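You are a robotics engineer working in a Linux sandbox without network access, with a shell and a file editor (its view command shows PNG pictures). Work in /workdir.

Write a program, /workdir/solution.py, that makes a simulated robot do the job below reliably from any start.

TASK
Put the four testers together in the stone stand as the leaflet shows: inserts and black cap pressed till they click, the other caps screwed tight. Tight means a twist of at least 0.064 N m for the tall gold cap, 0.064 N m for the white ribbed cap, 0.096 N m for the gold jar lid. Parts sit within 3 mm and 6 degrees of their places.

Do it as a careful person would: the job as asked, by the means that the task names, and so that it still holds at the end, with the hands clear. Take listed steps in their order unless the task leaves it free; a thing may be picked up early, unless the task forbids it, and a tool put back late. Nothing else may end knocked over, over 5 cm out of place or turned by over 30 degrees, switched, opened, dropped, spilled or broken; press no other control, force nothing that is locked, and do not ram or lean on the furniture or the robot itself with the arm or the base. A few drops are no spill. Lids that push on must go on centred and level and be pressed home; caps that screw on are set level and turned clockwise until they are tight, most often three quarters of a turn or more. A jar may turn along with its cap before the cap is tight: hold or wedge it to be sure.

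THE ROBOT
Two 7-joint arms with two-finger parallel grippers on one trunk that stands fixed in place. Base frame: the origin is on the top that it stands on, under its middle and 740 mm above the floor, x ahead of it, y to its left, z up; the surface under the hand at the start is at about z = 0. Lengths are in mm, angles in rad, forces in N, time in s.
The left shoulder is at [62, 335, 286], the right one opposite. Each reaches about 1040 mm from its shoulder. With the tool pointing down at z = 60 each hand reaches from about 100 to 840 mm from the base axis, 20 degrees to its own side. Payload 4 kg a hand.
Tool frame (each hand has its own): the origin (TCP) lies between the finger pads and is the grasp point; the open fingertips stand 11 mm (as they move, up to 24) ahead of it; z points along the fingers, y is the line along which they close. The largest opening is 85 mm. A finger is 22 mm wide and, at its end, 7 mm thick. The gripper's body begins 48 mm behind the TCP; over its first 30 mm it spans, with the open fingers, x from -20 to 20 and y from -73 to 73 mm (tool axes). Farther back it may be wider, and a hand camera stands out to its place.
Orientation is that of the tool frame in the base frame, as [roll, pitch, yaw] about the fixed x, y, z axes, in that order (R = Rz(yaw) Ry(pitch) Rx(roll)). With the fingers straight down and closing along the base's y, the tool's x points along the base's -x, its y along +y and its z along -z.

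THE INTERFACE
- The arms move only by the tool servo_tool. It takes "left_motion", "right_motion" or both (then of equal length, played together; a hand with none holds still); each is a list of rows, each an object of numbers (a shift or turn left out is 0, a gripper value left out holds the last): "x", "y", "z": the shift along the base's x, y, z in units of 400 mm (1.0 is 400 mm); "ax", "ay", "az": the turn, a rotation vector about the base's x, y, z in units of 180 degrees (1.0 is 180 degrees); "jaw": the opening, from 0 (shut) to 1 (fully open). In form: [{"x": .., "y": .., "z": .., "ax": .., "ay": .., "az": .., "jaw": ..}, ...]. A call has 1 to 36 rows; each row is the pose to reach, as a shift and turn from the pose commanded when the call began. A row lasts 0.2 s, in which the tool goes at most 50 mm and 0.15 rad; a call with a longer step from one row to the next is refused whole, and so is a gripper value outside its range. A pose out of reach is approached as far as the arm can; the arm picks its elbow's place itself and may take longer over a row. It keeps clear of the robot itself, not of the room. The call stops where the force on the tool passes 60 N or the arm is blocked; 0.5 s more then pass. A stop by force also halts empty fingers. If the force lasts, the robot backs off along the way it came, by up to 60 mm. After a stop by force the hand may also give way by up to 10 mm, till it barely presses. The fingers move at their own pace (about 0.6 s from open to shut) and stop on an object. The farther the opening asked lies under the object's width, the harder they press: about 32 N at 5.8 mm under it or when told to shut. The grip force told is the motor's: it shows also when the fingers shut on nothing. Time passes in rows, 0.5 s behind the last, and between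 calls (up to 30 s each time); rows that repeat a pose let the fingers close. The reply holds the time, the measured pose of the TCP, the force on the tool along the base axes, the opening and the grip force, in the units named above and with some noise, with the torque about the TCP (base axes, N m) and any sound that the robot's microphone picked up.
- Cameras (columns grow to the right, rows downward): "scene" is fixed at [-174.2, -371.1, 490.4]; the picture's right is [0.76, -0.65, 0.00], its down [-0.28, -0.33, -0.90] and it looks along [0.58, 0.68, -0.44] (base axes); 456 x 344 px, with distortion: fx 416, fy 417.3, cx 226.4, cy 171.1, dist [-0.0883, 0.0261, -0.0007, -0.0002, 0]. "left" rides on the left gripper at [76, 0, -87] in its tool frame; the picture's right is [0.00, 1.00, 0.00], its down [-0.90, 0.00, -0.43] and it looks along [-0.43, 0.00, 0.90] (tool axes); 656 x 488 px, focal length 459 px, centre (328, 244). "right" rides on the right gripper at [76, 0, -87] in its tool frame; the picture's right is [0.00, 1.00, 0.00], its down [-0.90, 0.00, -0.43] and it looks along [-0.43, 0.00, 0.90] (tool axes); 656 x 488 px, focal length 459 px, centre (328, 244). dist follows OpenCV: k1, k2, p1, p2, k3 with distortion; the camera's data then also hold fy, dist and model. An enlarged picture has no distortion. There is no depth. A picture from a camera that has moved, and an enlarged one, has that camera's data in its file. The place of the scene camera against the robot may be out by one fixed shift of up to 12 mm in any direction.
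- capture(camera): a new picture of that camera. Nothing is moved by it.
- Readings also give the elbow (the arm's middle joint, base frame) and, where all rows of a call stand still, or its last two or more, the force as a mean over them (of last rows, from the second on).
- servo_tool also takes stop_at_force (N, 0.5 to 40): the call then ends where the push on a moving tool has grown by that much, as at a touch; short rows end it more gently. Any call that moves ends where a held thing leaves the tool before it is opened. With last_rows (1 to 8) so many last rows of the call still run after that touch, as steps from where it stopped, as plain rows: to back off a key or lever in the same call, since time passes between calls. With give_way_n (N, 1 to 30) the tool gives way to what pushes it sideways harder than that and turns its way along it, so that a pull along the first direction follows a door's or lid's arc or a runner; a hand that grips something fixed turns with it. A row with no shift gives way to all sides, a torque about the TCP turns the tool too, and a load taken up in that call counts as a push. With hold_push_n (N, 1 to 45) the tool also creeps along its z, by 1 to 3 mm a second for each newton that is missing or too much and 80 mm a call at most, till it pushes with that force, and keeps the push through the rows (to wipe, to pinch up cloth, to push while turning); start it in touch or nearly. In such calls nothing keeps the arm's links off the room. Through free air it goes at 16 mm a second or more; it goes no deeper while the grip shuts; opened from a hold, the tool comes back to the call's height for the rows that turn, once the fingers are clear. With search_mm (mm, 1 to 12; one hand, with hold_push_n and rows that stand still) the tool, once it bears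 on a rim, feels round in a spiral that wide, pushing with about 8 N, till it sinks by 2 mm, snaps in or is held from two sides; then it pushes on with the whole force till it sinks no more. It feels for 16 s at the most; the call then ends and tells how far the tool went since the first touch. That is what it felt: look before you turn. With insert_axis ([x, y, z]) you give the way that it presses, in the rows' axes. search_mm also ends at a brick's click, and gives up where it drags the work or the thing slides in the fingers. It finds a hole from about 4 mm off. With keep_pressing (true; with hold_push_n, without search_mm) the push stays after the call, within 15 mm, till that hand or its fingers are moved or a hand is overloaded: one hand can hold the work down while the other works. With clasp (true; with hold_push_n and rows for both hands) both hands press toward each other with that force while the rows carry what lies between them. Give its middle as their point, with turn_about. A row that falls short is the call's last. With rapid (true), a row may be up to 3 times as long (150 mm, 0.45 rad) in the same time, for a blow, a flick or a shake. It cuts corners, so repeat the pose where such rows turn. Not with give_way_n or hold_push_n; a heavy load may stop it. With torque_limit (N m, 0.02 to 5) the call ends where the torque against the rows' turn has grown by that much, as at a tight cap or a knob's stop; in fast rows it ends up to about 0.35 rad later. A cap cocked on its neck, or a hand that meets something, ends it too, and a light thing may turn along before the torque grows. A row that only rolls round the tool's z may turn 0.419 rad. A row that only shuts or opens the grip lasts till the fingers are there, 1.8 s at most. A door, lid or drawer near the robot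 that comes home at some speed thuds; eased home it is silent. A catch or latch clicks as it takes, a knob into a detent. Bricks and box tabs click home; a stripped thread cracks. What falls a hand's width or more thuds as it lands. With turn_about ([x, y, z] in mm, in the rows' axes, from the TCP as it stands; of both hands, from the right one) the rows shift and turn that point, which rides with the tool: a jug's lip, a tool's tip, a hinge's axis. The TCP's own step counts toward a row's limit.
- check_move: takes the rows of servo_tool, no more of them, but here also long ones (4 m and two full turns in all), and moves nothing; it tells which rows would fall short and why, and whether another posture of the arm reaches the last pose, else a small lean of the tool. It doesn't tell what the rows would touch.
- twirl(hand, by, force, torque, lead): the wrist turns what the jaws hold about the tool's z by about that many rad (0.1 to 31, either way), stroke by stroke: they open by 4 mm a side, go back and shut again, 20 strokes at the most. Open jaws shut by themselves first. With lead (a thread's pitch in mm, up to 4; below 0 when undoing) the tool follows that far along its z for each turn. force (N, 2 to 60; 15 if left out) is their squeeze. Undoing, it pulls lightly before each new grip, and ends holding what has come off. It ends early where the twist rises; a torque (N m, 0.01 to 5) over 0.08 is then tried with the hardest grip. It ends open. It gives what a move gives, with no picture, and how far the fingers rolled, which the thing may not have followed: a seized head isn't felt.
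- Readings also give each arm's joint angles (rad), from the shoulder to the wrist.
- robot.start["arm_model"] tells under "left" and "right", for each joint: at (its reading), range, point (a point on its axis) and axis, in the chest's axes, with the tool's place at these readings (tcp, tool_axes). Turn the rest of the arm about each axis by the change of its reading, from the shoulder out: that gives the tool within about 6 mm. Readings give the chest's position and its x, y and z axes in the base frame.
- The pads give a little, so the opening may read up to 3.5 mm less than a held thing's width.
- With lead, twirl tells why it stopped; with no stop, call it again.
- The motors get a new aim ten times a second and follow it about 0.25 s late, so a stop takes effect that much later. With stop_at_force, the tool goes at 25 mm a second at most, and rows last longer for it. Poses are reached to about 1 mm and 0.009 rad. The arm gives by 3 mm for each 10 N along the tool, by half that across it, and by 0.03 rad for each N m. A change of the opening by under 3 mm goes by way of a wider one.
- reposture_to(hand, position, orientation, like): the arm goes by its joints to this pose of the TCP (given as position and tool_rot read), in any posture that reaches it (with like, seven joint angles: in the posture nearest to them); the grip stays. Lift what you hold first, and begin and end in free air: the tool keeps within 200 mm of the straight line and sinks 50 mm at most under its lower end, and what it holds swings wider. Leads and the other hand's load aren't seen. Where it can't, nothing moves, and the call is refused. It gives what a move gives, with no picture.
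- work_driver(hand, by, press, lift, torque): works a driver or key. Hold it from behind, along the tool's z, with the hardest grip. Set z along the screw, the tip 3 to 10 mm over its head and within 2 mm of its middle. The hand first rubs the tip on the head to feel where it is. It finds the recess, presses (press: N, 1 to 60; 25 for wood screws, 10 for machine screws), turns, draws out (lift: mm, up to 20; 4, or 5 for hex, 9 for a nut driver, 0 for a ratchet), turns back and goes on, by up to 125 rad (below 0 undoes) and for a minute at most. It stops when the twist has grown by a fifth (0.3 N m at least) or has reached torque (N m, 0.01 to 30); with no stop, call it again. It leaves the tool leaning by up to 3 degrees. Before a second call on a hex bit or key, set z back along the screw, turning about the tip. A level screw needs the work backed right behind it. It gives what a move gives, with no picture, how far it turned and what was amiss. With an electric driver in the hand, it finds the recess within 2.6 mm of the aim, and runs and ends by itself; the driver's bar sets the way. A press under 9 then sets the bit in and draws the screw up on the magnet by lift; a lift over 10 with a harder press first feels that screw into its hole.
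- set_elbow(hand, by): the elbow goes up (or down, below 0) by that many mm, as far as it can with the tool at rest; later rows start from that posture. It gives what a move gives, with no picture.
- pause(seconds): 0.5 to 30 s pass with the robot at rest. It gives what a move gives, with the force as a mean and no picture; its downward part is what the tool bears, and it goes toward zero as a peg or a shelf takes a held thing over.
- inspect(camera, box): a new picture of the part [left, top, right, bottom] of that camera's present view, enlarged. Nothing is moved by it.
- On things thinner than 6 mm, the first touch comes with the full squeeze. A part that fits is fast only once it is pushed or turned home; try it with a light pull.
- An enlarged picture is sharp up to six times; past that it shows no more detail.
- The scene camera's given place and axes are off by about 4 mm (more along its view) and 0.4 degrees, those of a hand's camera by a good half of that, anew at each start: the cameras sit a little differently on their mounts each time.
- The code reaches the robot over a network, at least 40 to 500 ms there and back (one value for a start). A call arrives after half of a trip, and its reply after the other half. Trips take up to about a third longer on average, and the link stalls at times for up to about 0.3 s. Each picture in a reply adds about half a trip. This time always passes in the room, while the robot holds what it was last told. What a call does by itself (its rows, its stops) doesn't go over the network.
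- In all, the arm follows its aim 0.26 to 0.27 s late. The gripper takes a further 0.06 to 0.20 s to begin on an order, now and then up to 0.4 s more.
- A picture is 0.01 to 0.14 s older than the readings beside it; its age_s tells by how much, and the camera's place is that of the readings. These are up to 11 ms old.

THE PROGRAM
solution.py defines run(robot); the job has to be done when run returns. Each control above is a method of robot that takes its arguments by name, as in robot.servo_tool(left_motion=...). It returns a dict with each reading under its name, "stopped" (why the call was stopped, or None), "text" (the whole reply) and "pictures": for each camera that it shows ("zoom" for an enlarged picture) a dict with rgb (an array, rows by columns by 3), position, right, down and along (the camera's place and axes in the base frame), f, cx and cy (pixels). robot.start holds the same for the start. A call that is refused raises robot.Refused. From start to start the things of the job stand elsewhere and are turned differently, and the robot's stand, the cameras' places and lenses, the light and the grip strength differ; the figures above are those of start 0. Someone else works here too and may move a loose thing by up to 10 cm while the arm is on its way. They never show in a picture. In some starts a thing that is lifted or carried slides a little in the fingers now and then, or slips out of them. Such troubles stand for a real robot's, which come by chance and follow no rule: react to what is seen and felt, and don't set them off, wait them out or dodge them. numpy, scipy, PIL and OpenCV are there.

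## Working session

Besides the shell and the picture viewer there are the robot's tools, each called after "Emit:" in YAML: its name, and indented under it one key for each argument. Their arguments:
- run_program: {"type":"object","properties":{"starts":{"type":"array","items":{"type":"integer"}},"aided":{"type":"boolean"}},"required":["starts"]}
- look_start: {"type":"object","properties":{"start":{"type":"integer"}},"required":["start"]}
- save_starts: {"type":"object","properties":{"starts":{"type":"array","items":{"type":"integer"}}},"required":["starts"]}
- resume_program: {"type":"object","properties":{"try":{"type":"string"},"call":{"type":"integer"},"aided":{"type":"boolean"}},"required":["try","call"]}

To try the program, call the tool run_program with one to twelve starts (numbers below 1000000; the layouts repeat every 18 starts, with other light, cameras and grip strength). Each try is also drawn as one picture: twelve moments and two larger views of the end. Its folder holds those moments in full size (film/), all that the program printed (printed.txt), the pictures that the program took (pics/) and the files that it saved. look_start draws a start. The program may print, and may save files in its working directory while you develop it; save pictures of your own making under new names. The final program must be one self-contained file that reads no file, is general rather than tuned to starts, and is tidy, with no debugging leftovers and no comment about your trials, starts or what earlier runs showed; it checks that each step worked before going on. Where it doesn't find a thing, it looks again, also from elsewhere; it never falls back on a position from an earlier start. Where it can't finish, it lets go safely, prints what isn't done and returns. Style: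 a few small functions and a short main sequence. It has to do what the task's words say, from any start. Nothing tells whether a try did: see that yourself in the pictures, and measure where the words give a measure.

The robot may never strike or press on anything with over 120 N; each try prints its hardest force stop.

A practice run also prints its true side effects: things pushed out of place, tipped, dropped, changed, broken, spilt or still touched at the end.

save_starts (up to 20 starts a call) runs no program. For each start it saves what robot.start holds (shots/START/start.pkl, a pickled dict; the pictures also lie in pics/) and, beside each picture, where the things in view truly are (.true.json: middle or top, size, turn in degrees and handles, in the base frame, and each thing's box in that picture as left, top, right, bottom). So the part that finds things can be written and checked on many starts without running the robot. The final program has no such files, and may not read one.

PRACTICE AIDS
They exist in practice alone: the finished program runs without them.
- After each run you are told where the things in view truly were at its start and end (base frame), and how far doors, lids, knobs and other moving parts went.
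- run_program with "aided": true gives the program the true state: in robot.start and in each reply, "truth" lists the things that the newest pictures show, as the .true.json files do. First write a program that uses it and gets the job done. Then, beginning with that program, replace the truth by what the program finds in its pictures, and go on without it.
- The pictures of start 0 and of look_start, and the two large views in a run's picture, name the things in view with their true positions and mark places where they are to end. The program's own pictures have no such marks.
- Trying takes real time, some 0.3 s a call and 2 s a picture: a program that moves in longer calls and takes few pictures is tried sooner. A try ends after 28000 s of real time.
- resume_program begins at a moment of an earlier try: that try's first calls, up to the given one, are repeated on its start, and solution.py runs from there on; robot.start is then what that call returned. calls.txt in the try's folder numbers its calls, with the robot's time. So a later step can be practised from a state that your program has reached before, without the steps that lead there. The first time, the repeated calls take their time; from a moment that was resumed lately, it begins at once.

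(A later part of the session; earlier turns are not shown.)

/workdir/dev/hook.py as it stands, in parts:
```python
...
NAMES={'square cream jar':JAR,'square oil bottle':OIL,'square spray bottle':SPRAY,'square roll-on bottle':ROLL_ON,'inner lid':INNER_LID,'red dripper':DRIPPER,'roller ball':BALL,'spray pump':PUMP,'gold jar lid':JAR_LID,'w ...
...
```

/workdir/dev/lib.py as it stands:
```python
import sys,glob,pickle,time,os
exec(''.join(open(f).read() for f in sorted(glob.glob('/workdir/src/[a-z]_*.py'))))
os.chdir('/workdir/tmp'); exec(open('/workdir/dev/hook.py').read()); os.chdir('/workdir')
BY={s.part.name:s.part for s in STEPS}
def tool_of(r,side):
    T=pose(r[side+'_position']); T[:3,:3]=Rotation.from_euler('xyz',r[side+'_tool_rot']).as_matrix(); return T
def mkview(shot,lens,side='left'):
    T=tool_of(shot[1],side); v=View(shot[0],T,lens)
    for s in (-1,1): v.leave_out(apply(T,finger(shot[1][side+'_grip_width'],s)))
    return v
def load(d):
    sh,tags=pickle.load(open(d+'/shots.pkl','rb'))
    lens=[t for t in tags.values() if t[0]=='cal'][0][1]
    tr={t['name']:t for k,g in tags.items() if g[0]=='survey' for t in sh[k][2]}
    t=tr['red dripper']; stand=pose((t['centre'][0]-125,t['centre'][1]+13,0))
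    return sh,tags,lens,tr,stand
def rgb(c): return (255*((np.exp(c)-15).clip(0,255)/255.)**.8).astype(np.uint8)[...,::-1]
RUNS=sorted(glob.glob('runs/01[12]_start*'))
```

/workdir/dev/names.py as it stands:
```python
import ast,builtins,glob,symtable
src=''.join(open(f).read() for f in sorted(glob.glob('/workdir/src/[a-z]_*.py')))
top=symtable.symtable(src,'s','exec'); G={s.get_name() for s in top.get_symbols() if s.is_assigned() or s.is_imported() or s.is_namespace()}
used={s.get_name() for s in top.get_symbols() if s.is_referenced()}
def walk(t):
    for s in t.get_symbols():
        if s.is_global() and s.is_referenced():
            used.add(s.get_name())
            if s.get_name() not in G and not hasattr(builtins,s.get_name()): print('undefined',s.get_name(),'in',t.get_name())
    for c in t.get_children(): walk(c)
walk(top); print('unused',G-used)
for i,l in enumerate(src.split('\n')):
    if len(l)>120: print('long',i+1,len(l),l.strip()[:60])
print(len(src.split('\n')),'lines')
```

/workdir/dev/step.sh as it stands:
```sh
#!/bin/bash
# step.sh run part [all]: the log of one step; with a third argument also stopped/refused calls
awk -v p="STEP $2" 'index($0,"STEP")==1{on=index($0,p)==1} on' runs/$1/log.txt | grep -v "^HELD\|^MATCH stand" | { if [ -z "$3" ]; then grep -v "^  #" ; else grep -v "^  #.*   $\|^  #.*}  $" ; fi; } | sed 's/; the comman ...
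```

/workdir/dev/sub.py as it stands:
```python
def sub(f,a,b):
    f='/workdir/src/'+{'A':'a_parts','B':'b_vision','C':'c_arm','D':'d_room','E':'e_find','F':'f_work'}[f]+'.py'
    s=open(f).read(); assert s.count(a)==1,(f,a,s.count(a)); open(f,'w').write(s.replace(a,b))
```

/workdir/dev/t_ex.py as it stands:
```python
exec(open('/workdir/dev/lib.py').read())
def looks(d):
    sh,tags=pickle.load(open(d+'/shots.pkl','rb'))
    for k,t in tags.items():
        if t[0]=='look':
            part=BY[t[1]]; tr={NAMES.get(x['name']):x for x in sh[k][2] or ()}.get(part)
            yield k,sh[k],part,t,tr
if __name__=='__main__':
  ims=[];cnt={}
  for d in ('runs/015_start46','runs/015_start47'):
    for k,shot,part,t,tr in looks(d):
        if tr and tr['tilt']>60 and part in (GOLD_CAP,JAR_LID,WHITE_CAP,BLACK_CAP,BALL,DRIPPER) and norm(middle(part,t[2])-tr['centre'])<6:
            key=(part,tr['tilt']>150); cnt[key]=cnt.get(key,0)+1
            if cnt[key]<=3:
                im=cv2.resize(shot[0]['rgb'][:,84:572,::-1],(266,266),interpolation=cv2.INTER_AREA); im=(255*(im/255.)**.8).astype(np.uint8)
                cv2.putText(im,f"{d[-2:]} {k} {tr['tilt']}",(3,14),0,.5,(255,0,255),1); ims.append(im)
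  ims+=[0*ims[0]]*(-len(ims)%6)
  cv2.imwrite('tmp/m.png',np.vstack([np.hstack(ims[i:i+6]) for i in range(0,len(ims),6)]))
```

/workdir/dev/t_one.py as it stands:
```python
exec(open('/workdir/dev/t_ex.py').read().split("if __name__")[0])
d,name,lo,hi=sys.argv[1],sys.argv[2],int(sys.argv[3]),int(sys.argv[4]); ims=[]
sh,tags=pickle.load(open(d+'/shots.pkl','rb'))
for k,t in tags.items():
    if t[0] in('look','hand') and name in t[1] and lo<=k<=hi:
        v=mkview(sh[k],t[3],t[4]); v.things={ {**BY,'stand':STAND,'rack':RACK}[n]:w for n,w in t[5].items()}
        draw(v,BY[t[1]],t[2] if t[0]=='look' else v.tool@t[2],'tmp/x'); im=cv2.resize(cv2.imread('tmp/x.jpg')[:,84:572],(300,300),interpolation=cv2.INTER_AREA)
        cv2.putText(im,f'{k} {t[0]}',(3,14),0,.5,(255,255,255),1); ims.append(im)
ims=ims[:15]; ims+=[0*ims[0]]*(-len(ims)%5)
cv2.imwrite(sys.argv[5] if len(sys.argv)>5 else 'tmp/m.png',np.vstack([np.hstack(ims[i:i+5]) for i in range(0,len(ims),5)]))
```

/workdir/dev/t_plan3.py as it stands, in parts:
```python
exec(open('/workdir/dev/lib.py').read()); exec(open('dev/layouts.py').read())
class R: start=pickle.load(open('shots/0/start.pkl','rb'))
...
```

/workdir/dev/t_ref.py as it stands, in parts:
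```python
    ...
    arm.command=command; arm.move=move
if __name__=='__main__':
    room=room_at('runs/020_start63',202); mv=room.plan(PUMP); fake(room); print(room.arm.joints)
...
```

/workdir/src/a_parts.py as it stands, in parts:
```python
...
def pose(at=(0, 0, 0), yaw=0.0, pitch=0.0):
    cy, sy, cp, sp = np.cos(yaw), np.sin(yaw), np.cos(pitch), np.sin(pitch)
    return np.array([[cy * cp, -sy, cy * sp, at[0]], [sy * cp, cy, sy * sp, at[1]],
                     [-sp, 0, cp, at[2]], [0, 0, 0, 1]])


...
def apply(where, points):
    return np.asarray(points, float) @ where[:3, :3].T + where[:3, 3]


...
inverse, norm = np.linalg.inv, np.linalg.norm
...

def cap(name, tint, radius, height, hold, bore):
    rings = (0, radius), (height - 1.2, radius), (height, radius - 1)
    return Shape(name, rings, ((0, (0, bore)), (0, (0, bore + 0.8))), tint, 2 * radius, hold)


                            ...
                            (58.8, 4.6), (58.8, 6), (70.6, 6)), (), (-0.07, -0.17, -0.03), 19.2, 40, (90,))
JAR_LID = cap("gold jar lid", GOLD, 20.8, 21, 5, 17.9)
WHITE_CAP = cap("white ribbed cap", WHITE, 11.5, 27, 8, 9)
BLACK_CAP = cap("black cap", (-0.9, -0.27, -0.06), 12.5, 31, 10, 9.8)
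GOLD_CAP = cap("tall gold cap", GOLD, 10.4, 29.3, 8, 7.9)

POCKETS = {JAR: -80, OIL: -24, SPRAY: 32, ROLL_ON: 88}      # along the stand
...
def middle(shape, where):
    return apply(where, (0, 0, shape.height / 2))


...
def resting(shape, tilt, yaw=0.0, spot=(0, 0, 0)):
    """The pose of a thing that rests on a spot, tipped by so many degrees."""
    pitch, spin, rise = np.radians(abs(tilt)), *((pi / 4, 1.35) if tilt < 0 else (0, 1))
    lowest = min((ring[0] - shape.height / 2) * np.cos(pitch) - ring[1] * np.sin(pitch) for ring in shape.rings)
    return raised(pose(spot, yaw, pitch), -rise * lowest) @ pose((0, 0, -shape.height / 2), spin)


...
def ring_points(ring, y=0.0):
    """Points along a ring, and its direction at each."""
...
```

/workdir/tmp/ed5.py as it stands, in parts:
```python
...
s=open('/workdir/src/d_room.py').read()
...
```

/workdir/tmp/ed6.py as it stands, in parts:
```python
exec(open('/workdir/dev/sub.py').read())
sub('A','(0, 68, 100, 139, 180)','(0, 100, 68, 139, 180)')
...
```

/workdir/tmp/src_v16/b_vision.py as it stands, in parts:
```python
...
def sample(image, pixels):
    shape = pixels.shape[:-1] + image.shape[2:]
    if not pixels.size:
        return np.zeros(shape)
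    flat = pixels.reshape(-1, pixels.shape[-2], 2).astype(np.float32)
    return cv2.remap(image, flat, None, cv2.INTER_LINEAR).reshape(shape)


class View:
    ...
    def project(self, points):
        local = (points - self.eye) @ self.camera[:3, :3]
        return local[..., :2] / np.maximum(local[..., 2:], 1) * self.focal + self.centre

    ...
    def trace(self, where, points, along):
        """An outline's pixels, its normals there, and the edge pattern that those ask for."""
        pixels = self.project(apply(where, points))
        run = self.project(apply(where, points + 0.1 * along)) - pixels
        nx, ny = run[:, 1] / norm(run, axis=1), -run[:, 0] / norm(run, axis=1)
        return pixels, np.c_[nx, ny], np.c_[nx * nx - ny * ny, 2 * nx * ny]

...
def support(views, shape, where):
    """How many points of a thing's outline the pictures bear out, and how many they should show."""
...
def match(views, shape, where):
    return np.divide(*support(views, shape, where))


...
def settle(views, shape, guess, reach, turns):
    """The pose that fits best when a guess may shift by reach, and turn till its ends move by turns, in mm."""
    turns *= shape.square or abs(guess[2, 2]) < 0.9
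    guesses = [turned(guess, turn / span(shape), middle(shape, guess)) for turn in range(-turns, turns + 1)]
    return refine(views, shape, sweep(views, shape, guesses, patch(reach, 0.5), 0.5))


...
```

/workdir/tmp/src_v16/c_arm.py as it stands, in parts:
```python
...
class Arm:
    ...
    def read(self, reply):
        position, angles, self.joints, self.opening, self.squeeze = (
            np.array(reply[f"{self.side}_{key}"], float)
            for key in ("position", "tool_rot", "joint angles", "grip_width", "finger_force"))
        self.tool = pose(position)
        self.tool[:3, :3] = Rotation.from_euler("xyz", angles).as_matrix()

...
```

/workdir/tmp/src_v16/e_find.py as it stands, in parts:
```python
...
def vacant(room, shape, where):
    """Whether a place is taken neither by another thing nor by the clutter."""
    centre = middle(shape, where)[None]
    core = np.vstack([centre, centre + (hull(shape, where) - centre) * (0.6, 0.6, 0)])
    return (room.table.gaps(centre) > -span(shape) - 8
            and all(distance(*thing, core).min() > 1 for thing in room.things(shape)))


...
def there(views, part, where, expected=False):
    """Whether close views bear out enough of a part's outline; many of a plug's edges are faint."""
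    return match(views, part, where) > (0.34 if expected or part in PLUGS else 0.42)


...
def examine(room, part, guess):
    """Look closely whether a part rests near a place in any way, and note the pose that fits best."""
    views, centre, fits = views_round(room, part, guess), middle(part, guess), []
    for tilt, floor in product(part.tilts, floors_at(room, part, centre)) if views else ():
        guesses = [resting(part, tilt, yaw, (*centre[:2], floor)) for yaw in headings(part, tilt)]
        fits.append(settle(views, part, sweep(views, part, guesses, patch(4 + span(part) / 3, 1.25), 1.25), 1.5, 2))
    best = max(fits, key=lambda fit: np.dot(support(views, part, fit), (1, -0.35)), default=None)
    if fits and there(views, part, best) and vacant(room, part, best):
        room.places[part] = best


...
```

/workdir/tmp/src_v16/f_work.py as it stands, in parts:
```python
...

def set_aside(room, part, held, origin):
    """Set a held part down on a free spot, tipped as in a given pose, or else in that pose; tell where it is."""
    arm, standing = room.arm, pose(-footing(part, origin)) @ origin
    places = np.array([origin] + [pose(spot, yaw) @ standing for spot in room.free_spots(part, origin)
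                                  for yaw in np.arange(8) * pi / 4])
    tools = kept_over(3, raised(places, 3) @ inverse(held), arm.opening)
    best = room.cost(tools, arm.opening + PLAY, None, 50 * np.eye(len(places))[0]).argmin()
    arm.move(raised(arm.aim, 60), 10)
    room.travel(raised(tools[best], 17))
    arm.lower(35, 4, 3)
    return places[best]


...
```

View /workdir/tmp/m.png

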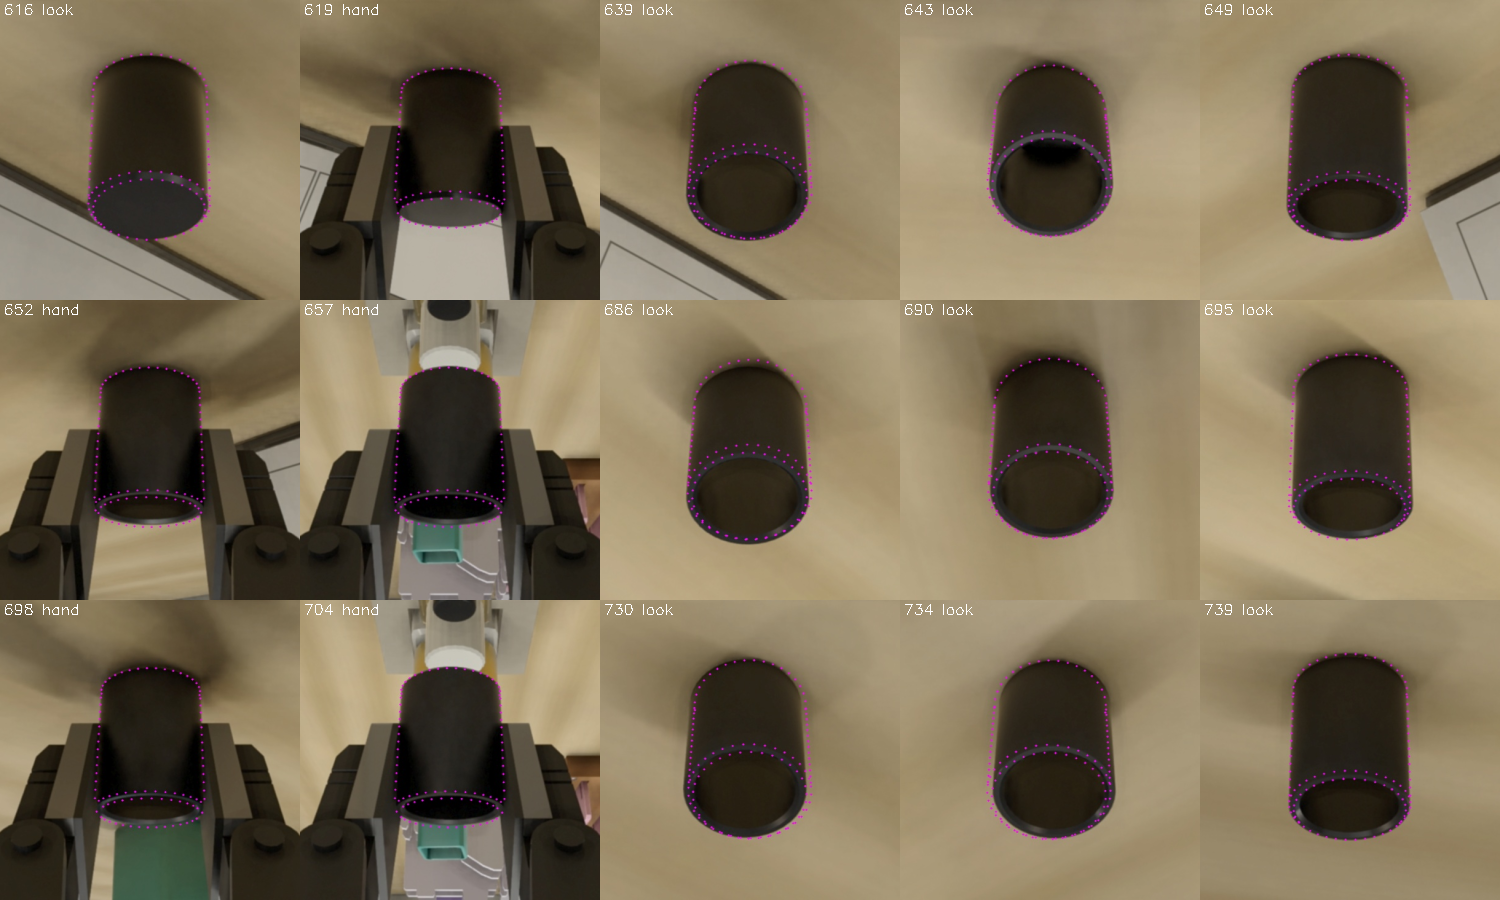

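```bash
cd /workdir; export OMP_NUM_THREADS=1; cat > dev/t_caps.py <<'EOF'
exec(open('/workdir/dev/lib.py').read())
CAPS=(JAR_LID,WHITE_CAP,BLACK_CAP,GOLD_CAP)
def cases():
    out=[]
    for d in sorted(glob.glob('runs/02[678]_*'))+sorted(glob.glob('runs/01[5-9]_*')):
        if not os.path.exists(d+'/shots.pkl'): continue
        sh,tags=pickle.load(open(d+'/shots.pkl','rb')); ks=sorted(tags)
        for a,b in zip(ks,ks[1:]):
            ta,tb=tags[a],tags[b]
            if ta[0]==tb[0]=='look' and ta[1]==tb[1] and BY[ta[1]] in CAPS and np.allclose(ta[2],tb[2]) and len(ta)==6 and ta[1] not in ta[5]:
                p=BY[ta[1]]; t=[t for k in (a,b) for t in sh[k][2] or () if NAMES.get(t['name']) is p]
                if not t or norm(np.array(t[0]['centre'])-middle(p,ta[2]))>15 or t[0]['centre'][2]>25: continue
                out.append((d[5:8]+d[-2:],a,p.name,t[0],[(sh[k],tags[k][3],tags[k][4]) for k in (a,b)]))
    return out
if __name__=='__main__':
    C=cases(); pickle.dump(C,open('tmp/caps.pkl','wb')); ims={}
    for name,a,pn,t,shots in C:
        p=BY[pn]; views=[mkview(*s) for s in shots]; tilt=90*round(t['tilt']/90)
        w=settle(views,p,resting(p,tilt,np.radians(t['yaw'])-pi/2,(*t['centre'][:2],0)),2,2)
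        f=settle(views,p,w@pose((0,0,p.height),0,pi),2,2)
        sc=lambda x: np.dot(support(views,p,x),(1,-.35))
        # radial profile of the edge strength in the planes of both ends
        prof={}
        for end,z in (('mouth',0),('top',p.height)):
            rs=np.arange(p.width/2-4,p.width/2+.6,.2); val=[]
            for r in rs:
                pts,al=ring_points((z,r)); s=[]
                for v in views:
                    if (apply(inverse(w),v.eye)[2]-z)*(1 if z else -1)>30:
                        px,_,pat=v.trace(w,pts,al); s.append(np.sqrt((sample(v.slope,px)*pat).sum(1).clip(0)).mean())
                val.append(np.mean(s) if s else 0)
            val=np.array(val); prof[end]=[(round(rs[i],1),int(1000*val[i])) for i in range(1,len(rs)-1) if val[i]>val[i-1] and val[i]>=val[i+1] and val[i]>.25*val.max()]
        print(name,a,pn[:9],tilt,f'right {sc(w):.0f} flipped {sc(f):.0f}',str(prof).replace('np.float64',''))
EOF
python dev/t_caps.py | sort -k3,3 -s
```

```text
02673 767 black cap 0 right 65 flipped 49 {'mouth': [], 'top': [((11.5), 197)]}
02673 800 black cap 90 right 57 flipped 102 {'mouth': [((9.5), 48), ((12.5), 112)], 'top': [((9.1), 159), ((11.1), 52)]}
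02673 837 black cap 90 right 58 flipped 94 {'mouth': [((12.5), 174)], 'top': [((9.7), 156), ((12.3), 44), ((12.7), 65)]}
02673 863 black cap 90 right 59 flipped 75 {'mouth': [((10.7), 128), ((12.5), 119)], 'top': [((10.5), 67), ((11.7), 216)]}
02673 889 black cap 90 right 56 flipped 76 {'mouth': [((10.3), 117)], 'top': [((11.7), 345)]}
02673 915 black cap 90 right 68 flipped 88 {'mouth': [((9.7), 109)], 'top': [((9.9), 163), ((11.9), 48)]}
02771 610 black cap 90 right 72 flipped 87 {'mouth': [((9.9), 58)], 'top': [((9.3), 46), ((10.5), 129), ((11.9), 94), ((12.5), 101)]}
02772 530 black cap 90 right 36 flipped 61 {'mouth': [((9.5), 58), ((11.3), 34), ((11.9), 32), ((12.7), 73)], 'top': [((11.5), 235)]}
02772 565 black cap 90 right 30 flipped 43 {'mouth': [((9.9), 52), ((12.3), 75)], 'top': [((10.7), 89), ((12.5), 280)]}
02776 876 black cap 90 right 71 flipped 46 {'mouth': [((9.5), 173), ((10.9), 72), ((12.5), 115)], 'top': [((11.5), 326)]}
02776 920 black cap 90 right 58 flipped 44 {'mouth': [((10.7), 150), ((12.3), 312)], 'top': [((11.3), 234)]}
02874 639 black cap 180 right 81 flipped 94 {'mouth': [((11.1), 192), ((12.1), 275)], 'top': []}
02874 686 black cap 180 right 56 flipped 85 {'mouth': [((10.7), 72), ((11.5), 177), ((12.5), 190)], 'top': []}
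02874 730 black cap 180 right 72 flipped 100 {'mouth': [((11.1), 138), ((12.1), 295)], 'top': []}
02874 774 black cap 180 right 64 flipped 119 {'mouth': [((9.5), 60), ((11.3), 169), ((11.9), 189), ((12.5), 176)], 'top': []}
02874 817 black cap 180 right 78 flipped 92 {'mouth': [((11.1), 194), ((11.9), 267)], 'top': []}
02875 681 black cap 0 right 125 flipped 14 {'mouth': [], 'top': [((11.5), 274), ((12.3), 100)]}
02879 556 black cap 90 right 75 flipped 81 {'mouth': [((10.3), 87)], 'top': []}
01546 1060 black cap 90 right 6 flipped 11 {'mouth': [((8.9), 1), ((9.5), 1), ((10.3), 1), ((11.3), 1), ((11.9), 1), ((12.3), 1)], 'top': [((11.5), 273)]}
01547 1483 black cap 0 right 94 flipped 16 {'mouth': [], 'top': [((11.5), 290), ((12.3), 273)]}
02672 451 gold jar  180 right 121 flipped 84 {'mouth': [((17.6), 118), ((18.6), 133), ((20.4), 91)], 'top': []}
02676 663 gold jar  180 right 59 flipped 69 {'mouth': [((17.6), 124), ((18.8), 234), ((19.4), 67), ((20.4), 94)], 'top': []}
02676 689 gold jar  180 right 130 flipped 80 {'mouth': [((17.6), 148), ((18.2), 199), ((18.8), 339), ((20.4), 245)], 'top': []}
02771 488 gold jar  0 right 116 flipped 5 {'mouth': [], 'top': [((19.8), 265), ((20.6), 125)]}
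02875 539 gold jar  180 right 89 flipped 87 {'mouth': [((17.6), 95), ((18.4), 147), ((19.0), 135), ((20.2), 79), ((20.8), 122)], 'top': []}
02879 434 gold jar  0 right 61 flipped -43 {'mouth': [], 'top': [((19.8), 85)]}
01546 900 gold jar  0 right 125 flipped 3 {'mouth': [], 'top': [((19.8), 276), ((20.4), 166)]}
01547 1206 gold jar  180 right 194 flipped 84 {'mouth': [((18.0), 325), ((18.4), 270), ((20.8), 164)], 'top': []}
02773 587 tall gold 90 right 60 flipped 59 {'mouth': [((7.0), 70), ((8.4), 93), ((8.8), 100), ((10.4), 152)], 'top': [((9.4), 168)]}
02773 622 tall gold 90 right 76 flipped 65 {'mouth': [((7.4), 118), ((8.8), 84), ((10.2), 193)], 'top': [((9.2), 132), ((10.2), 59)]}
02874 872 tall gold 90 right 77 flipped 52 {'mouth': [((8.8), 252), ((10.2), 136)], 'top': [((9.4), 116), ((10.4), 38)]}
02879 615 tall gold 90 right 55 flipped 89 {'mouth': [((10.6), 159)], 'top': [((6.8), 70), ((7.8), 80)]}
01546 1114 tall gold 180 right 65 flipped 67 {'mouth': [((7.8), 163), ((8.8), 313), ((9.2), 136), ((9.6), 152), ((10.2), 208)], 'top': []}
01546 1158 tall gold 180 right 66 flipped 45 {'mouth': [((7.8), 81), ((8.8), 264), ((10.2), 167)], 'top': []}
01547 1556 tall gold 90 right 86 flipped 50 {'mouth': [((8.8), 242), ((10.2), 120)], 'top': [((7.8), 55), ((9.6), 26)]}
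02671 1214 white rib 0 right 82 flipped 5 {'mouth': [], 'top': [((10.5), 113), ((10.9), 143)]}
02671 1245 white rib 90 right 27 flipped 63 {'mouth': [((9.7), 64), ((11.5), 182)], 'top': []}
02671 1290 white rib 90 right 6 flipped 30 {'mouth': [((10.5), 64), ((11.3), 66)], 'top': [((8.9), 24), ((9.9), 23), ((10.3), 17), ((10.9), 23), ((11.5), 32)]}
02671 1335 white rib 90 right 30 flipped 77 {'mouth': [((9.5), 41), ((10.5), 28), ((11.5), 74)], 'top': [((7.7), 70), ((8.9), 48), ((10.3), 137)]}
02671 1381 white rib 90 right 35 flipped 45 {'mouth': [((8.9), 79)], 'top': [((10.1), 178)]}
02671 1426 white rib 90 right 14 flipped 60 {'mouth': [((9.7), 65), ((11.1), 65)], 'top': [((7.9), 34), ((8.7), 47), ((9.1), 54), ((10.5), 98)]}
02776 747 white rib 90 right 25 flipped 56 {'mouth': [((9.7), 48), ((11.3), 174)], 'top': [((8.5), 56), ((8.9), 60), ((10.7), 139)]}
02776 781 white rib 90 right 28 flipped 41 {'mouth': [((9.5), 80), ((11.1), 92)], 'top': [((8.1), 43), ((8.5), 40), ((9.3), 37), ((11.3), 120)]}
01546 981 white rib 90 right 15 flipped 40 {'mouth': [((10.1), 55), ((11.5), 56)], 'top': [((9.1), 44), ((10.7), 86)]}
01547 1308 white rib 0 right 69 flipped 18 {'mouth': [], 'top': [((10.5), 35), ((11.5), 95)]}
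01547 1356 white rib 0 right 73 flipped 16 {'mouth': [], 'top': [((11.1), 60)]}
01547 1404 white rib 0 right 74 flipped 12 {'mouth': [], 'top': [((10.5), 39), ((11.5), 95)]}
```

```bash
cd /workdir; export OMP_NUM_THREADS=1; cat > dev/t_caps2.py <<'EOF'
exec(open('/workdir/dev/lib.py').read())
C=pickle.load(open('tmp/caps.pkl','rb')); ims=[]
for i,(name,a,pn,t,shots) in enumerate(C):
    p=BY[pn]; tilt=90*round(t['tilt']/90)
    if tilt!=90: continue
    views=[mkview(*s) for s in shots]
    w=settle(views,p,resting(p,tilt,np.radians(t['yaw'])-pi/2,(*t['centre'][:2],0)),2,2); row=[]
    for v in views:
        im=(255*((np.exp(v.colour)-15).clip(0,255)/255.)**.55).astype(np.uint8)[...,::-1].copy()
        u=v.project(apply(w,(0,0,-4))); cv2.circle(im,tuple(u.astype(int)),9,(255,0,255),-1)
        row.append(cv2.resize(im[60:428,144:512],(170,170),interpolation=cv2.INTER_AREA))
    im=np.hstack(row); cv2.putText(im,str(i),(3,16),0,.6,(255,255,255),2); ims.append(im)
ims+=[0*ims[0]]*(-len(ims)%4)
cv2.imwrite('tmp/m.png',np.vstack([np.hstack(ims[i:i+4]) for i in range(0,len(ims),4)]))
EOF
python dev/t_caps2.py
```

```text
(no output)
```

View /workdir/tmp/m.png

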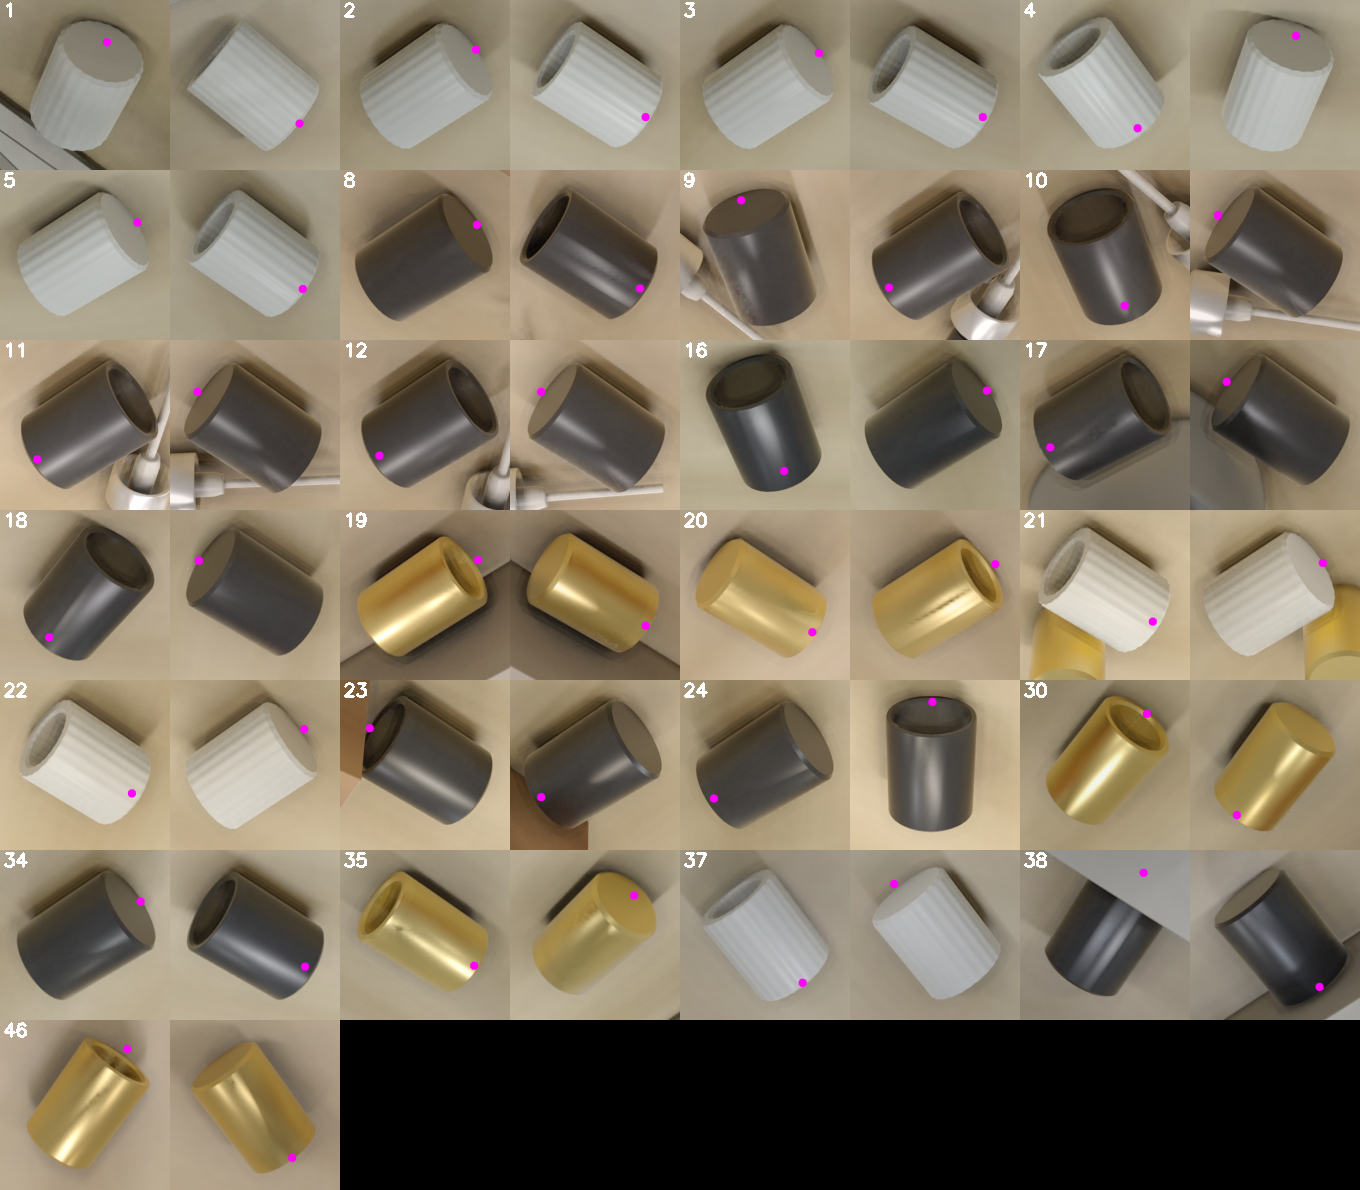

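```bash
cd /workdir; export OMP_NUM_THREADS=1; cat > dev/t_caps3.py <<'EOF'
exec(open('/workdir/dev/lib.py').read())
from dataclasses import replace
C=pickle.load(open('tmp/caps.pkl','rb')); OK={19,20,23,24,30,38,46}
V={'black':[((0,9.8),(0,10.6)),((0,11.1),),((0,10.9),),((0,11.1),(0,12)),((0,11.1),(1.2,10.4)),((0,11.1),(0,12.1),(1.2,10.4)),((0,11),(0,12),(0,10))],
 'gold ':[((0,17.9),(0,18.7)),((0,18.8),),((0,18.8),(0.8,17.8)),((0,18.8),(0,17.6)),((0,18.8),(0,20.3),(0.8,17.8))],
 'tall ':[((0,7.9),(0,8.7)),((0,8.8),),((0,8.8),(1,7.8)),((0,8.8),(0,10),(1,7.8))],
 'white':[((0,9),(0,9.8)),((0,9.7),),((0,9.7),(1,8.8)),((0,9.7),(0,11.1))]}
for key,vs in V.items():
  if sys.argv[1:] and key[0] not in sys.argv[1]: continue
  cs=[(i,c,[mkview(*s) for s in c[4]]) for i,c in enumerate(C) if c[2].startswith(key)]
  print(key,[90*round(c[3]['tilt']/90) for i,c,_ in cs])
  for marks in vs:
    out=[]
    for i,(name,a,pn,t,shots),views in cs:
        p=replace(BY[pn],marks=tuple((0,m) for m in marks)); tilt=90*round(t['tilt']/90)
        w=resting(p,tilt,np.radians(t['yaw'])-pi/2+pi*(i not in OK),(*t['centre'][:2],0))
        w=settle(views,p,w,2,2); f=settle(views,p,w@pose((0,0,p.height),0,pi),2,2)
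        sc=lambda x: np.dot(support(views,p,x),(1,-.35)); out.append(round(sc(w)-sc(f)))
    print('  ',marks,out,flush=True)
EOF
python dev/t_caps3.py b > tmp/c1.txt & python dev/t_caps3.py gtw; wait; cat tmp/c1.txt
```

```text
gold  [180, 180, 180, 0, 180, 0, 0, 180]
   ((0, 17.9), (0, 18.7)) [37, -9, 51, 115, 8, 104, 120, 106]
   ((0, 18.8),) [30, -12, 53, 73, 1, 72, 81, 37]
   ((0, 18.8), (0.8, 17.8)) [30, -12, 53, 73, 1, 72, 81, 37]
   ((0, 18.8), (0, 17.6)) [43, 3, 65, 109, 5, 103, 115, 67]
   ((0, 18.8), (0, 20.3), (0.8, 17.8)) [64, 9, 96, 62, 20, 69, 42, 75]
tall  [90, 90, 90, 90, 180, 180, 90]
   ((0, 7.9), (0, 8.7)) [1, 11, 25, 32, -5, 16, 35]
   ((0, 8.8),) [5, 6, 28, 28, -8, 12, 37]
   ((0, 8.8), (1, 7.8)) [5, 6, 28, 28, -8, 12, 37]
   ((0, 8.8), (0, 10), (1, 7.8)) [5, 17, 33, 41, 3, 30, 43]
white [0, 90, 90, 90, 90, 90, 90, 90, 90, 0, 0, 0]
   ((0, 9), (0, 9.8)) [78, 52, 27, 53, 8, 43, 28, 11, 25, 50, 59, 63]
   ((0, 9.7),) [60, 34, 12, 33, 15, 33, 19, 16, 19, 33, 45, 43]
   ((0, 9.7), (1, 8.8)) [60, 34, 12, 33, 15, 33, 19, 16, 19, 33, 45, 43]
   ((0, 9.7), (0, 11.1)) [60, 33, 18, 50, 8, 39, 24, 13, 18, 32, 34, 41]
black [0, 90, 90, 90, 90, 90, 90, 90, 90, 90, 90, 180, 180, 180, 180, 180, 0, 90, 90, 0]
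   ((0, 9.8), (0, 10.6)) [13, 42, 40, 16, 24, 18, 10, 30, 11, 26, 14, -9, -24, -25, -54, -9, 110, 20, -5, 77]
   ((0, 11.1),) [-10, 48, 50, 41, 36, 42, 31, 41, 29, 24, 45, 19, -4, 15, -26, 24, 86, 25, 2, 34]
   ((0, 10.9),) [-10, 45, 49, 37, 32, 41, 29, 41, 19, 25, 42, 17, -4, 8, -31, 20, 91, 19, 4, 49]
   ((0, 11.1), (0, 12)) [-17, 63, 64, 52, 55, 47, 48, 63, 42, 30, 59, 46, 21, 43, -3, 53, 83, 32, -14, 15]
   ((0, 11.1), (1.2, 10.4)) [-10, 48, 50, 41, 36, 42, 31, 41, 29, 24, 45, 19, -4, 15, -26, 24, 86, 25, 2, 34]
   ((0, 11.1), (0, 12.1), (1.2, 10.4)) [-26, 64, 65, 57, 53, 48, 51, 64, 47, 24, 55, 50, 21, 42, -5, 53, 87, 27, -8, 5]
   ((0, 11), (0, 12), (0, 10)) [3, 67, 59, 40, 45, 38, 45, 54, 48, 39, 57, 50, 16, 32, -12, 46, 103, 26, -6, 39]
```

```bash
cd /workdir; export OMP_NUM_THREADS=1; cat > dev/t_caps4.py <<'EOF'
exec(open('/workdir/dev/lib.py').read())
from dataclasses import replace
V={JAR_LID:[(17.9,18.7),(17.7,18.8,20.3)],GOLD_CAP:[(7.9,8.7),(7.9,8.8,10)],BLACK_CAP:[(9.8,10.6),(10,11,12)],WHITE_CAP:[(9,9.8)]}
res={}
for d in sorted(glob.glob('runs/024_*'))+sorted(glob.glob('runs/020_*')):
    sh,tags=pickle.load(open(d+'/shots.pkl','rb'))
    for k,t in tags.items():
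        if t[0]=='look' and BY[t[1]] in V and t[2][2,3]<1 and t[2][2,2]>.99:
            views=[mkview(sh[k],t[3],t[4])]
            for m in V[BY[t[1]]]:
                p=replace(BY[t[1]],marks=tuple((0,(0,r)) for r in m))
                w=settle(views,p,t[2],4,2)
                if match(views,p,w)<.45: continue
                f=settle(views,p,w@pose((0,0,p.height),0,pi),2,2)
                sc=lambda x: np.dot(support(views,p,x),(1,-.35)); res.setdefault((t[1],m),[]).append(round(sc(w)-sc(f)))
for k,v in sorted(res.items()): print(k,sorted(v))
EOF
python dev/t_caps4.py
```

```text
('black cap', (9.8, 10.6)) [21, 21, 23, 25, 29, 30, 30, 33, 34, 38, 38, 41, 42, 43, 44, 44]
('black cap', (10, 11, 12)) [21, 23, 24, 25, 26, 26, 27, 29, 29, 29, 31, 34, 34, 34, 37, 39]
('gold jar lid', (17.7, 18.8, 20.3)) [36, 36, 38, 38, 40, 42, 45, 46, 47, 47, 49, 52, 52, 52, 53, 53, 54, 56, 56, 57, 58, 58, 58, 58, 61, 61, 62, 64, 66]
('gold jar lid', (17.9, 18.7)) [40, 43, 44, 44, 50, 62, 65, 67, 69, 71, 71, 72, 72, 73, 73, 73, 75, 76, 76, 77, 77, 78, 79, 80, 80, 82, 82, 82, 87]
('tall gold cap', (7.9, 8.7)) [13, 16, 17, 18, 18, 26, 27, 28, 28, 28, 29, 30, 32, 36, 36]
('tall gold cap', (7.9, 8.8, 10)) [18, 18, 20, 22, 22, 23, 24, 24, 25, 25, 26, 27, 29, 30, 30]
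('white ribbed cap', (9, 9.8)) [12, 18, 21, 23, 26, 26, 27, 28, 29, 32, 33, 33, 35]
```

```bash
cd /workdir; cat > tmp/ed7.py <<'EOF'
exec(open('/workdir/dev/sub.py').read())
sub('A','def cap(name, tint, radius, height, hold, bore):','def cap(name, tint, radius, height, hold, mouth):')
sub('A','((0, (0, bore)), (0, (0, bore + 0.8))), tint, 2 * radius','tuple((0, (0, edge)) for edge in mouth), tint, 2 * radius')
sub('A','20.8, 21, 5, 17.9)','20.8, 21, 5, (17.7, 18.8, 20.3))')
sub('A','11.5, 27, 8, 9)','11.5, 27, 8, (9, 9.8))')
sub('A','12.5, 31, 10, 9.8)','12.5, 31, 10, (10, 11, 12))')
sub('A','10.4, 29.3, 8, 7.9)\n','10.4, 29.3, 8, (7.9, 8.8, 10))\nCAPS = JAR_LID, WHITE_CAP, BLACK_CAP, GOLD_CAP\n')
sub('E','''    best = max(fits, key=lambda fit: np.dot(support(views, part, fit), (1, -0.35)), default=None)
''','''    favoured = 10 * (part in CAPS) * room.lost.get(part, pose())[:3, 2]     # a cap's two ends look much alike
    best = max(fits, key=lambda fit: np.dot(support(views, part, fit), (1, -0.35)) + favoured @ fit[:3, 2], default=None)
''')
sub('F','''            set_aside(room, part, held, origin)
        raise
''','''            set_aside(room, part, held, origin)
            held = held @ pose((0, 0, part.height), 0, pi)      # it may have been taken the wrong way round
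        raise
''')
sub('E','''    best = max(fits, key=lambda fit: np.dot(support(views, part, fit), (1, -0.35)) + favoured @ fit[:3, 2], default=None)
    if fits and there(views, part, best) and vacant(room, part, best):
        room.places[part] = best''','''    fits.sort(key=lambda fit: -np.dot(support(views, part, fit), (1, -0.35)) - favoured @ fit[:3, 2])
    if fits and there(views, part, fits[0]) and vacant(room, part, fits[0]):
        room.places[part] = fits[0]''')
EOF
python tmp/ed7.py; python dev/names.py; awk 'length>120' src/*.py; bash dev/step.sh 028_start75 "red" | grep -v "^SIGHT\|^EXAM\|carry dropped" | cut -c1-135;  bash dev/step.sh 028_start82 "roll-on" | grep -v "^SIGHT\|^EXAM\|carry dropped" | cut -c1-135; bash dev/step.sh 028_start82 "spray pump" | grep -v "^SIGHT\|^EXAM\|carry dropped" | cut -c1-135; bash dev/step.sh 028_start74 "inner" | grep -v "^SIGHT\|^EXAM\|carry dropped" | cut -c1-135; bash dev/step.sh 028_start74 "tall" x | grep -A8 "^LIKE 0.32" | cut -c1-200
```

```text
unused {'run'}
1342 lines
STEP red dripper 590.8
CARRY red dripper left [225.9 455.7 79.1] tilt=0 slopes 8 8
MATCH red dripper 0.85 [351.3 466.9 53.1] tilt=0 ([351.0, 467.0, 53.0], -90.0, 0, [43.0, 63.0])
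DROP red dripper [333.13 466.41 166.64]
FIND red dripper
MATCH red dripper 0.41 [317.3 446.2 7.1] tilt=100 ([318.0, 446.0, 7.0], -3.0, 100, [-4.0, 18.0])
FETCH red dripper
MATCH red dripper 0.78 [317.7 445.6 7.1] tilt=100 ([318.0, 446.0, 7.0], -3.0, 100, [-4.0, 18.0])
PUTBACK red dripper
TROUBLE fetch_out no grasp fits it as it lies
FIND red dripper
MATCH red dripper 0.42 [325.9 454.8 7.1] tilt=100 ([326.0, 455.0, 7.0], 126.0, 99, [-3.0, 17.0])
FETCH red dripper
MATCH red dripper 0.62 [325.5 454.5 7.1] tilt=100 ([326.0, 455.0, 7.0], 126.0, 99, [-3.0, 17.0])
PUTBACK red dripper
TROUBLE fetch_out no grasp fits it as it lies
FIND red dripper
MATCH red dripper 0.46 [331.9 680.9 7.1] tilt=100 ([331.0, 681.0, 7.0], -142.0, 100, [-2.0, 16.0])
CARRY red dripper left [230. 680. 7.1] tilt=100 slopes 5 5
MATCH red dripper 0.77 [331.7 681.4 7.1] tilt=100 ([331.0, 681.0, 7.0], -142.0, 100, [-2.0, 16.0])
MATCH red dripper 0.82 [230.1 679.3 7.1] tilt=100 ([230.0, 679.0, 7.0], -176.0, 100, [-2.0, 16.0])
CARRY red dripper left [225.9 455.7 79.1] tilt=0 slopes 45 55
MATCH red dripper 0.76 [229.6 679.1 7.1] tilt=100 ([230.0, 679.0, 7.0], -176.0, 100, [-2.0, 16.0])
LIKE 0.47
MATCH red dripper 0.24 [226.4 455.7 79.1] tilt=0 ([226.0, 456.0, 78.0], 131.0, 0, [68.0, 88.0])
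TROUBLE look_at it isn't where it should be
FIND red dripper
MATCH red dripper 0.44 [225.9 455.7 79.1] tilt=0 ([226.0, 456.0, 78.0], 131.0, 0, [68.0, 88.0])
MATCH red dripper 0.80 [226.3 456.6 79.1] tilt=0 ([226.0, 456.0, 78.0], 131.0, 0, [68.0, 88.0])
DONE red dripper True 0.0
STEP roll-on bottle 428.9
CARRY roll-on bottle left [275.6 218.1 55.5] tilt=0 slopes 16 16
MATCH roll-on bottle 0.65 [ 67.3 172.8 31.5] tilt=0 ([68.0, 172.0, 32.0], 102.0, 0, [0.0, 63.0])
DROP roll-on bottle [ 52.2 157.73 90.7 ]
FIND roll-on bottle
MATCH roll-on bottle 0.51 [ -0.4 134.5 11. ] tilt=90 ([0.0, 135.0, 11.0], 106.0, 90, [0.0, 22.0])
FETCH roll-on bottle
MATCH roll-on bottle 0.50 [ -0.4 135.4 11. ] tilt=90 ([0.0, 135.0, 11.0], 106.0, 90, [0.0, 22.0])
PUTBACK roll-on bottle
TROUBLE fetch_out no grasp fits it as it lies
FIND roll-on bottle
MATCH roll-on bottle 0.37 [418.2 350.5 11. ] tilt=90 ([411.0, 340.0, 11.0], 96.0, 90, [0.0, 22.0])
MATCH roll-on bottle 0.42 [417.9 350.4 11. ] tilt=90 ([411.0, 340.0, 11.0], 96.0, 90, [0.0, 22.0])
MATCH roll-on bottle 0.16 [271.2 222.3 71.5] tilt=180 ([411.0, 340.0, 11.0], 96.0, 90, [0.0, 22.0])
MATCH roll-on bottle 0.40 [418.3 350.4 11. ] tilt=90 ([411.0, 340.0, 11.0], 96.0, 90, [0.0, 22.0])
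MATCH roll-on bottle 0.39 [418.1 350.6 11. ] tilt=90 ([411.0, 340.0, 11.0], 96.0, 90, [0.0, 22.0])
MATCH roll-on bottle 0.40 [409.1 339.3 11. ] tilt=90 ([411.0, 340.0, 11.0], 96.0, 90, [0.0, 22.0])
MATCH roll-on bottle 0.48 [409.5 339.3 11. ] tilt=90 ([411.0, 340.0, 11.0], 96.0, 90, [0.0, 22.0])
CARRY roll-on bottle left [150. -40. 31.5] tilt=0 slopes 25 65
MATCH roll-on bottle 0.58 [409.4 339. 11. ] tilt=90 ([411.0, 340.0, 11.0], 96.0, 90, [0.0, 22.0])
MATCH roll-on bottle 0.71 [149.1 -40.5 31.5] tilt=0 ([150.0, -41.0, 32.0], -180.0, 0, [0.0, 63.0])
CARRY roll-on bottle left [275.6 218.1 55.5] tilt=0 slopes 8 8
MATCH roll-on bottle 0.68 [149.3 -40.9 31.5] tilt=0 ([150.0, -41.0, 32.0], -180.0, 0, [0.0, 63.0])
LIKE 0.57
MATCH roll-on bottle 0.74 [276. 218.3 55.5] tilt=0 ([276.0, 218.0, 56.0], 90.0, 0, [24.0, 87.0])
DONE roll-on bottle False 0.0
STEP spray pump 1160.8
CARRY spray pump left [430. -20. 9.6] tilt=90 slopes 5 5
MATCH spray pump 0.75 [474.8 16.1 9.6] tilt=90 ([475.0, 16.0, 10.0], 12.0, 90, [0.0, 20.0])
TROUBLE squeeze the fingers didn't get hold of it
FIND spray pump
MATCH spray pump 0.69 [482.1 94.9 9.6] tilt=90 ([482.0, 94.0, 9.0], 7.0, 90, [-2.0, 21.0])
CARRY spray pump left [275.8 162.1 73.8] tilt=0 slopes 35 55
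MATCH spray pump 0.76 [482.1 94.7 9.6] tilt=90 ([482.0, 94.0, 9.0], 7.0, 90, [-2.0, 21.0])
DROP spray pump [503.48 97.37 71.23]
FIND spray pump
MATCH spray pump 0.69 [512. 110.2 9.6] tilt=90 ([512.0, 110.0, 9.0], 179.0, 90, [-2.0, 21.0])
CARRY spray pump left [430. -20. 9.6] tilt=90 slopes 16 5
MATCH spray pump 0.76 [511.9 110.1 9.6] tilt=90 ([512.0, 110.0, 9.0], 179.0, 90, [-2.0, 21.0])
MATCH spray pump 0.82 [429.5 -19.3 9.6] tilt=90 ([429.0, -19.0, 9.0], 90.0, 90, [-2.0, 21.0])
CARRY spray pump left [275.8 162.1 73.8] tilt=0 slopes 35 55
MATCH spray pump 0.80 [429.3 -19.2 9.6] tilt=90 ([429.0, -19.0, 9.0], 90.0, 90, [-2.0, 21.0])
LIKE 0.45
MATCH spray pump 0.58 [274.8 161.7 73.8] tilt=0 ([276.0, 162.0, 74.0], 165.0, 0, [39.0, 110.0])
MATCH spray pump 0.69 [275.6 161.7 73.8] tilt=0 ([276.0, 162.0, 74.0], 165.0, 0, [39.0, 110.0])
DONE spray pump True 0.0
STEP inner lid 403.7
CARRY inner lid left [275.8 450.1 64.8] tilt=0 slopes 0 0
MATCH inner lid 0.02 [419.7 706. 6.5] tilt=0 ([499.0, 660.0, 7.0], 171.0, 0, [0.0, 14.0])
TROUBLE look_at it isn't where it should be
FIND inner lid
MATCH inner lid 0.67 [499. 661.5 6.5] tilt=0 ([499.0, 660.0, 7.0], 171.0, 0, [0.0, 14.0])
CARRY inner lid left [275.8 450.1 64.8] tilt=0 slopes 16 16
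MATCH inner lid 0.87 [499.4 660.2 6.5] tilt=0 ([499.0, 660.0, 7.0], 171.0, 0, [0.0, 14.0])
DROP inner lid [479.26 610.57 66.75]
FIND inner lid
MATCH inner lid 0.66 [488.1 638.6 6.5] tilt=0 ([488.0, 638.0, 7.0], 175.0, 0, [0.0, 14.0])
CARRY inner lid left [275.8 450.1 64.8] tilt=0 slopes 16 16
MATCH inner lid 0.84 [489.3 638.1 6.5] tilt=0 ([488.0, 638.0, 7.0], 175.0, 0, [0.0, 14.0])
LIKE 0.51
MATCH inner lid 0.77 [275.8 449.7 64.8] tilt=0 ([276.0, 450.0, 65.0], 115.0, 0, [58.0, 72.0])
MATCH inner lid 0.79 [276.1 450.6 64.8] tilt=0 ([276.0, 450.0, 65.0], 115.0, 0, [58.0, 72.0])
DONE inner lid True 0.0
LIKE 0.32
 #892 l servo_ 13 t=2129.3 p=[260.6, 634.0, 133.4] F=[-0.6, 0.3, 0.5] Tz=-0.03 yaw=2.362 w=20.3 g=22.0 {'stop_at_force': 6} stopped in row 3 (left hand): FORCE 
 #893 l servo_ 3 t=2146.8 p=[261.0, 634.5, 132.5] F=[-1.9, -0.5, 9.5] Tz=0.01 yaw=2.37 w=20.3 g=21.7 {'hold_push_n': 9, 'search_mm': 4, 'insert_axis': [0, 0, -1]} {'the l
TROUBLE insert it didn't go in
PUTBACK tall gold cap
 #897 l servo_ 12 t=2160.8 p=[134.3, 683.7, 58.4] F=[0.3, -0.5, -0.5] Tz=0.05 yaw=0.307 w=20.3 g=22.3 {'stop_at_force': 4} stopped in row 2 (left hand): FORCE 
 #898 l servo_ 8 t=2162.1 p=[132.7, 684.3, 56.3] F=[-1.6, 0.2, 0.8] Tz=-0.01 yaw=0.306 w=20.3 g=22.2 {'stop_at_force': 4} stopped in row 2 (left hand): FORCE 
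FIND tall gold cap
SIGHT tall gold cap 0.15 [148.1 688.7 14.7] tilt=0 | 0.10 [150.3 682.5 10.4] tilt=90 | 0.09 [158.4 680. 14.6] tilt=180
```

```bash
cd /workdir; export OMP_NUM_THREADS=1; python dev/t_one.py runs/028_start82 roll-on 0 2000 tmp/a.png; python dev/t_one.py runs/028_start74 tall 865 895 tmp/b.png; python -c "
import cv2,numpy as np
cv2.imwrite('tmp/m.png',np.vstack([cv2.imread('tmp/a.png'),cv2.imread('tmp/b.png')]))"
```

```text
(no output)
```

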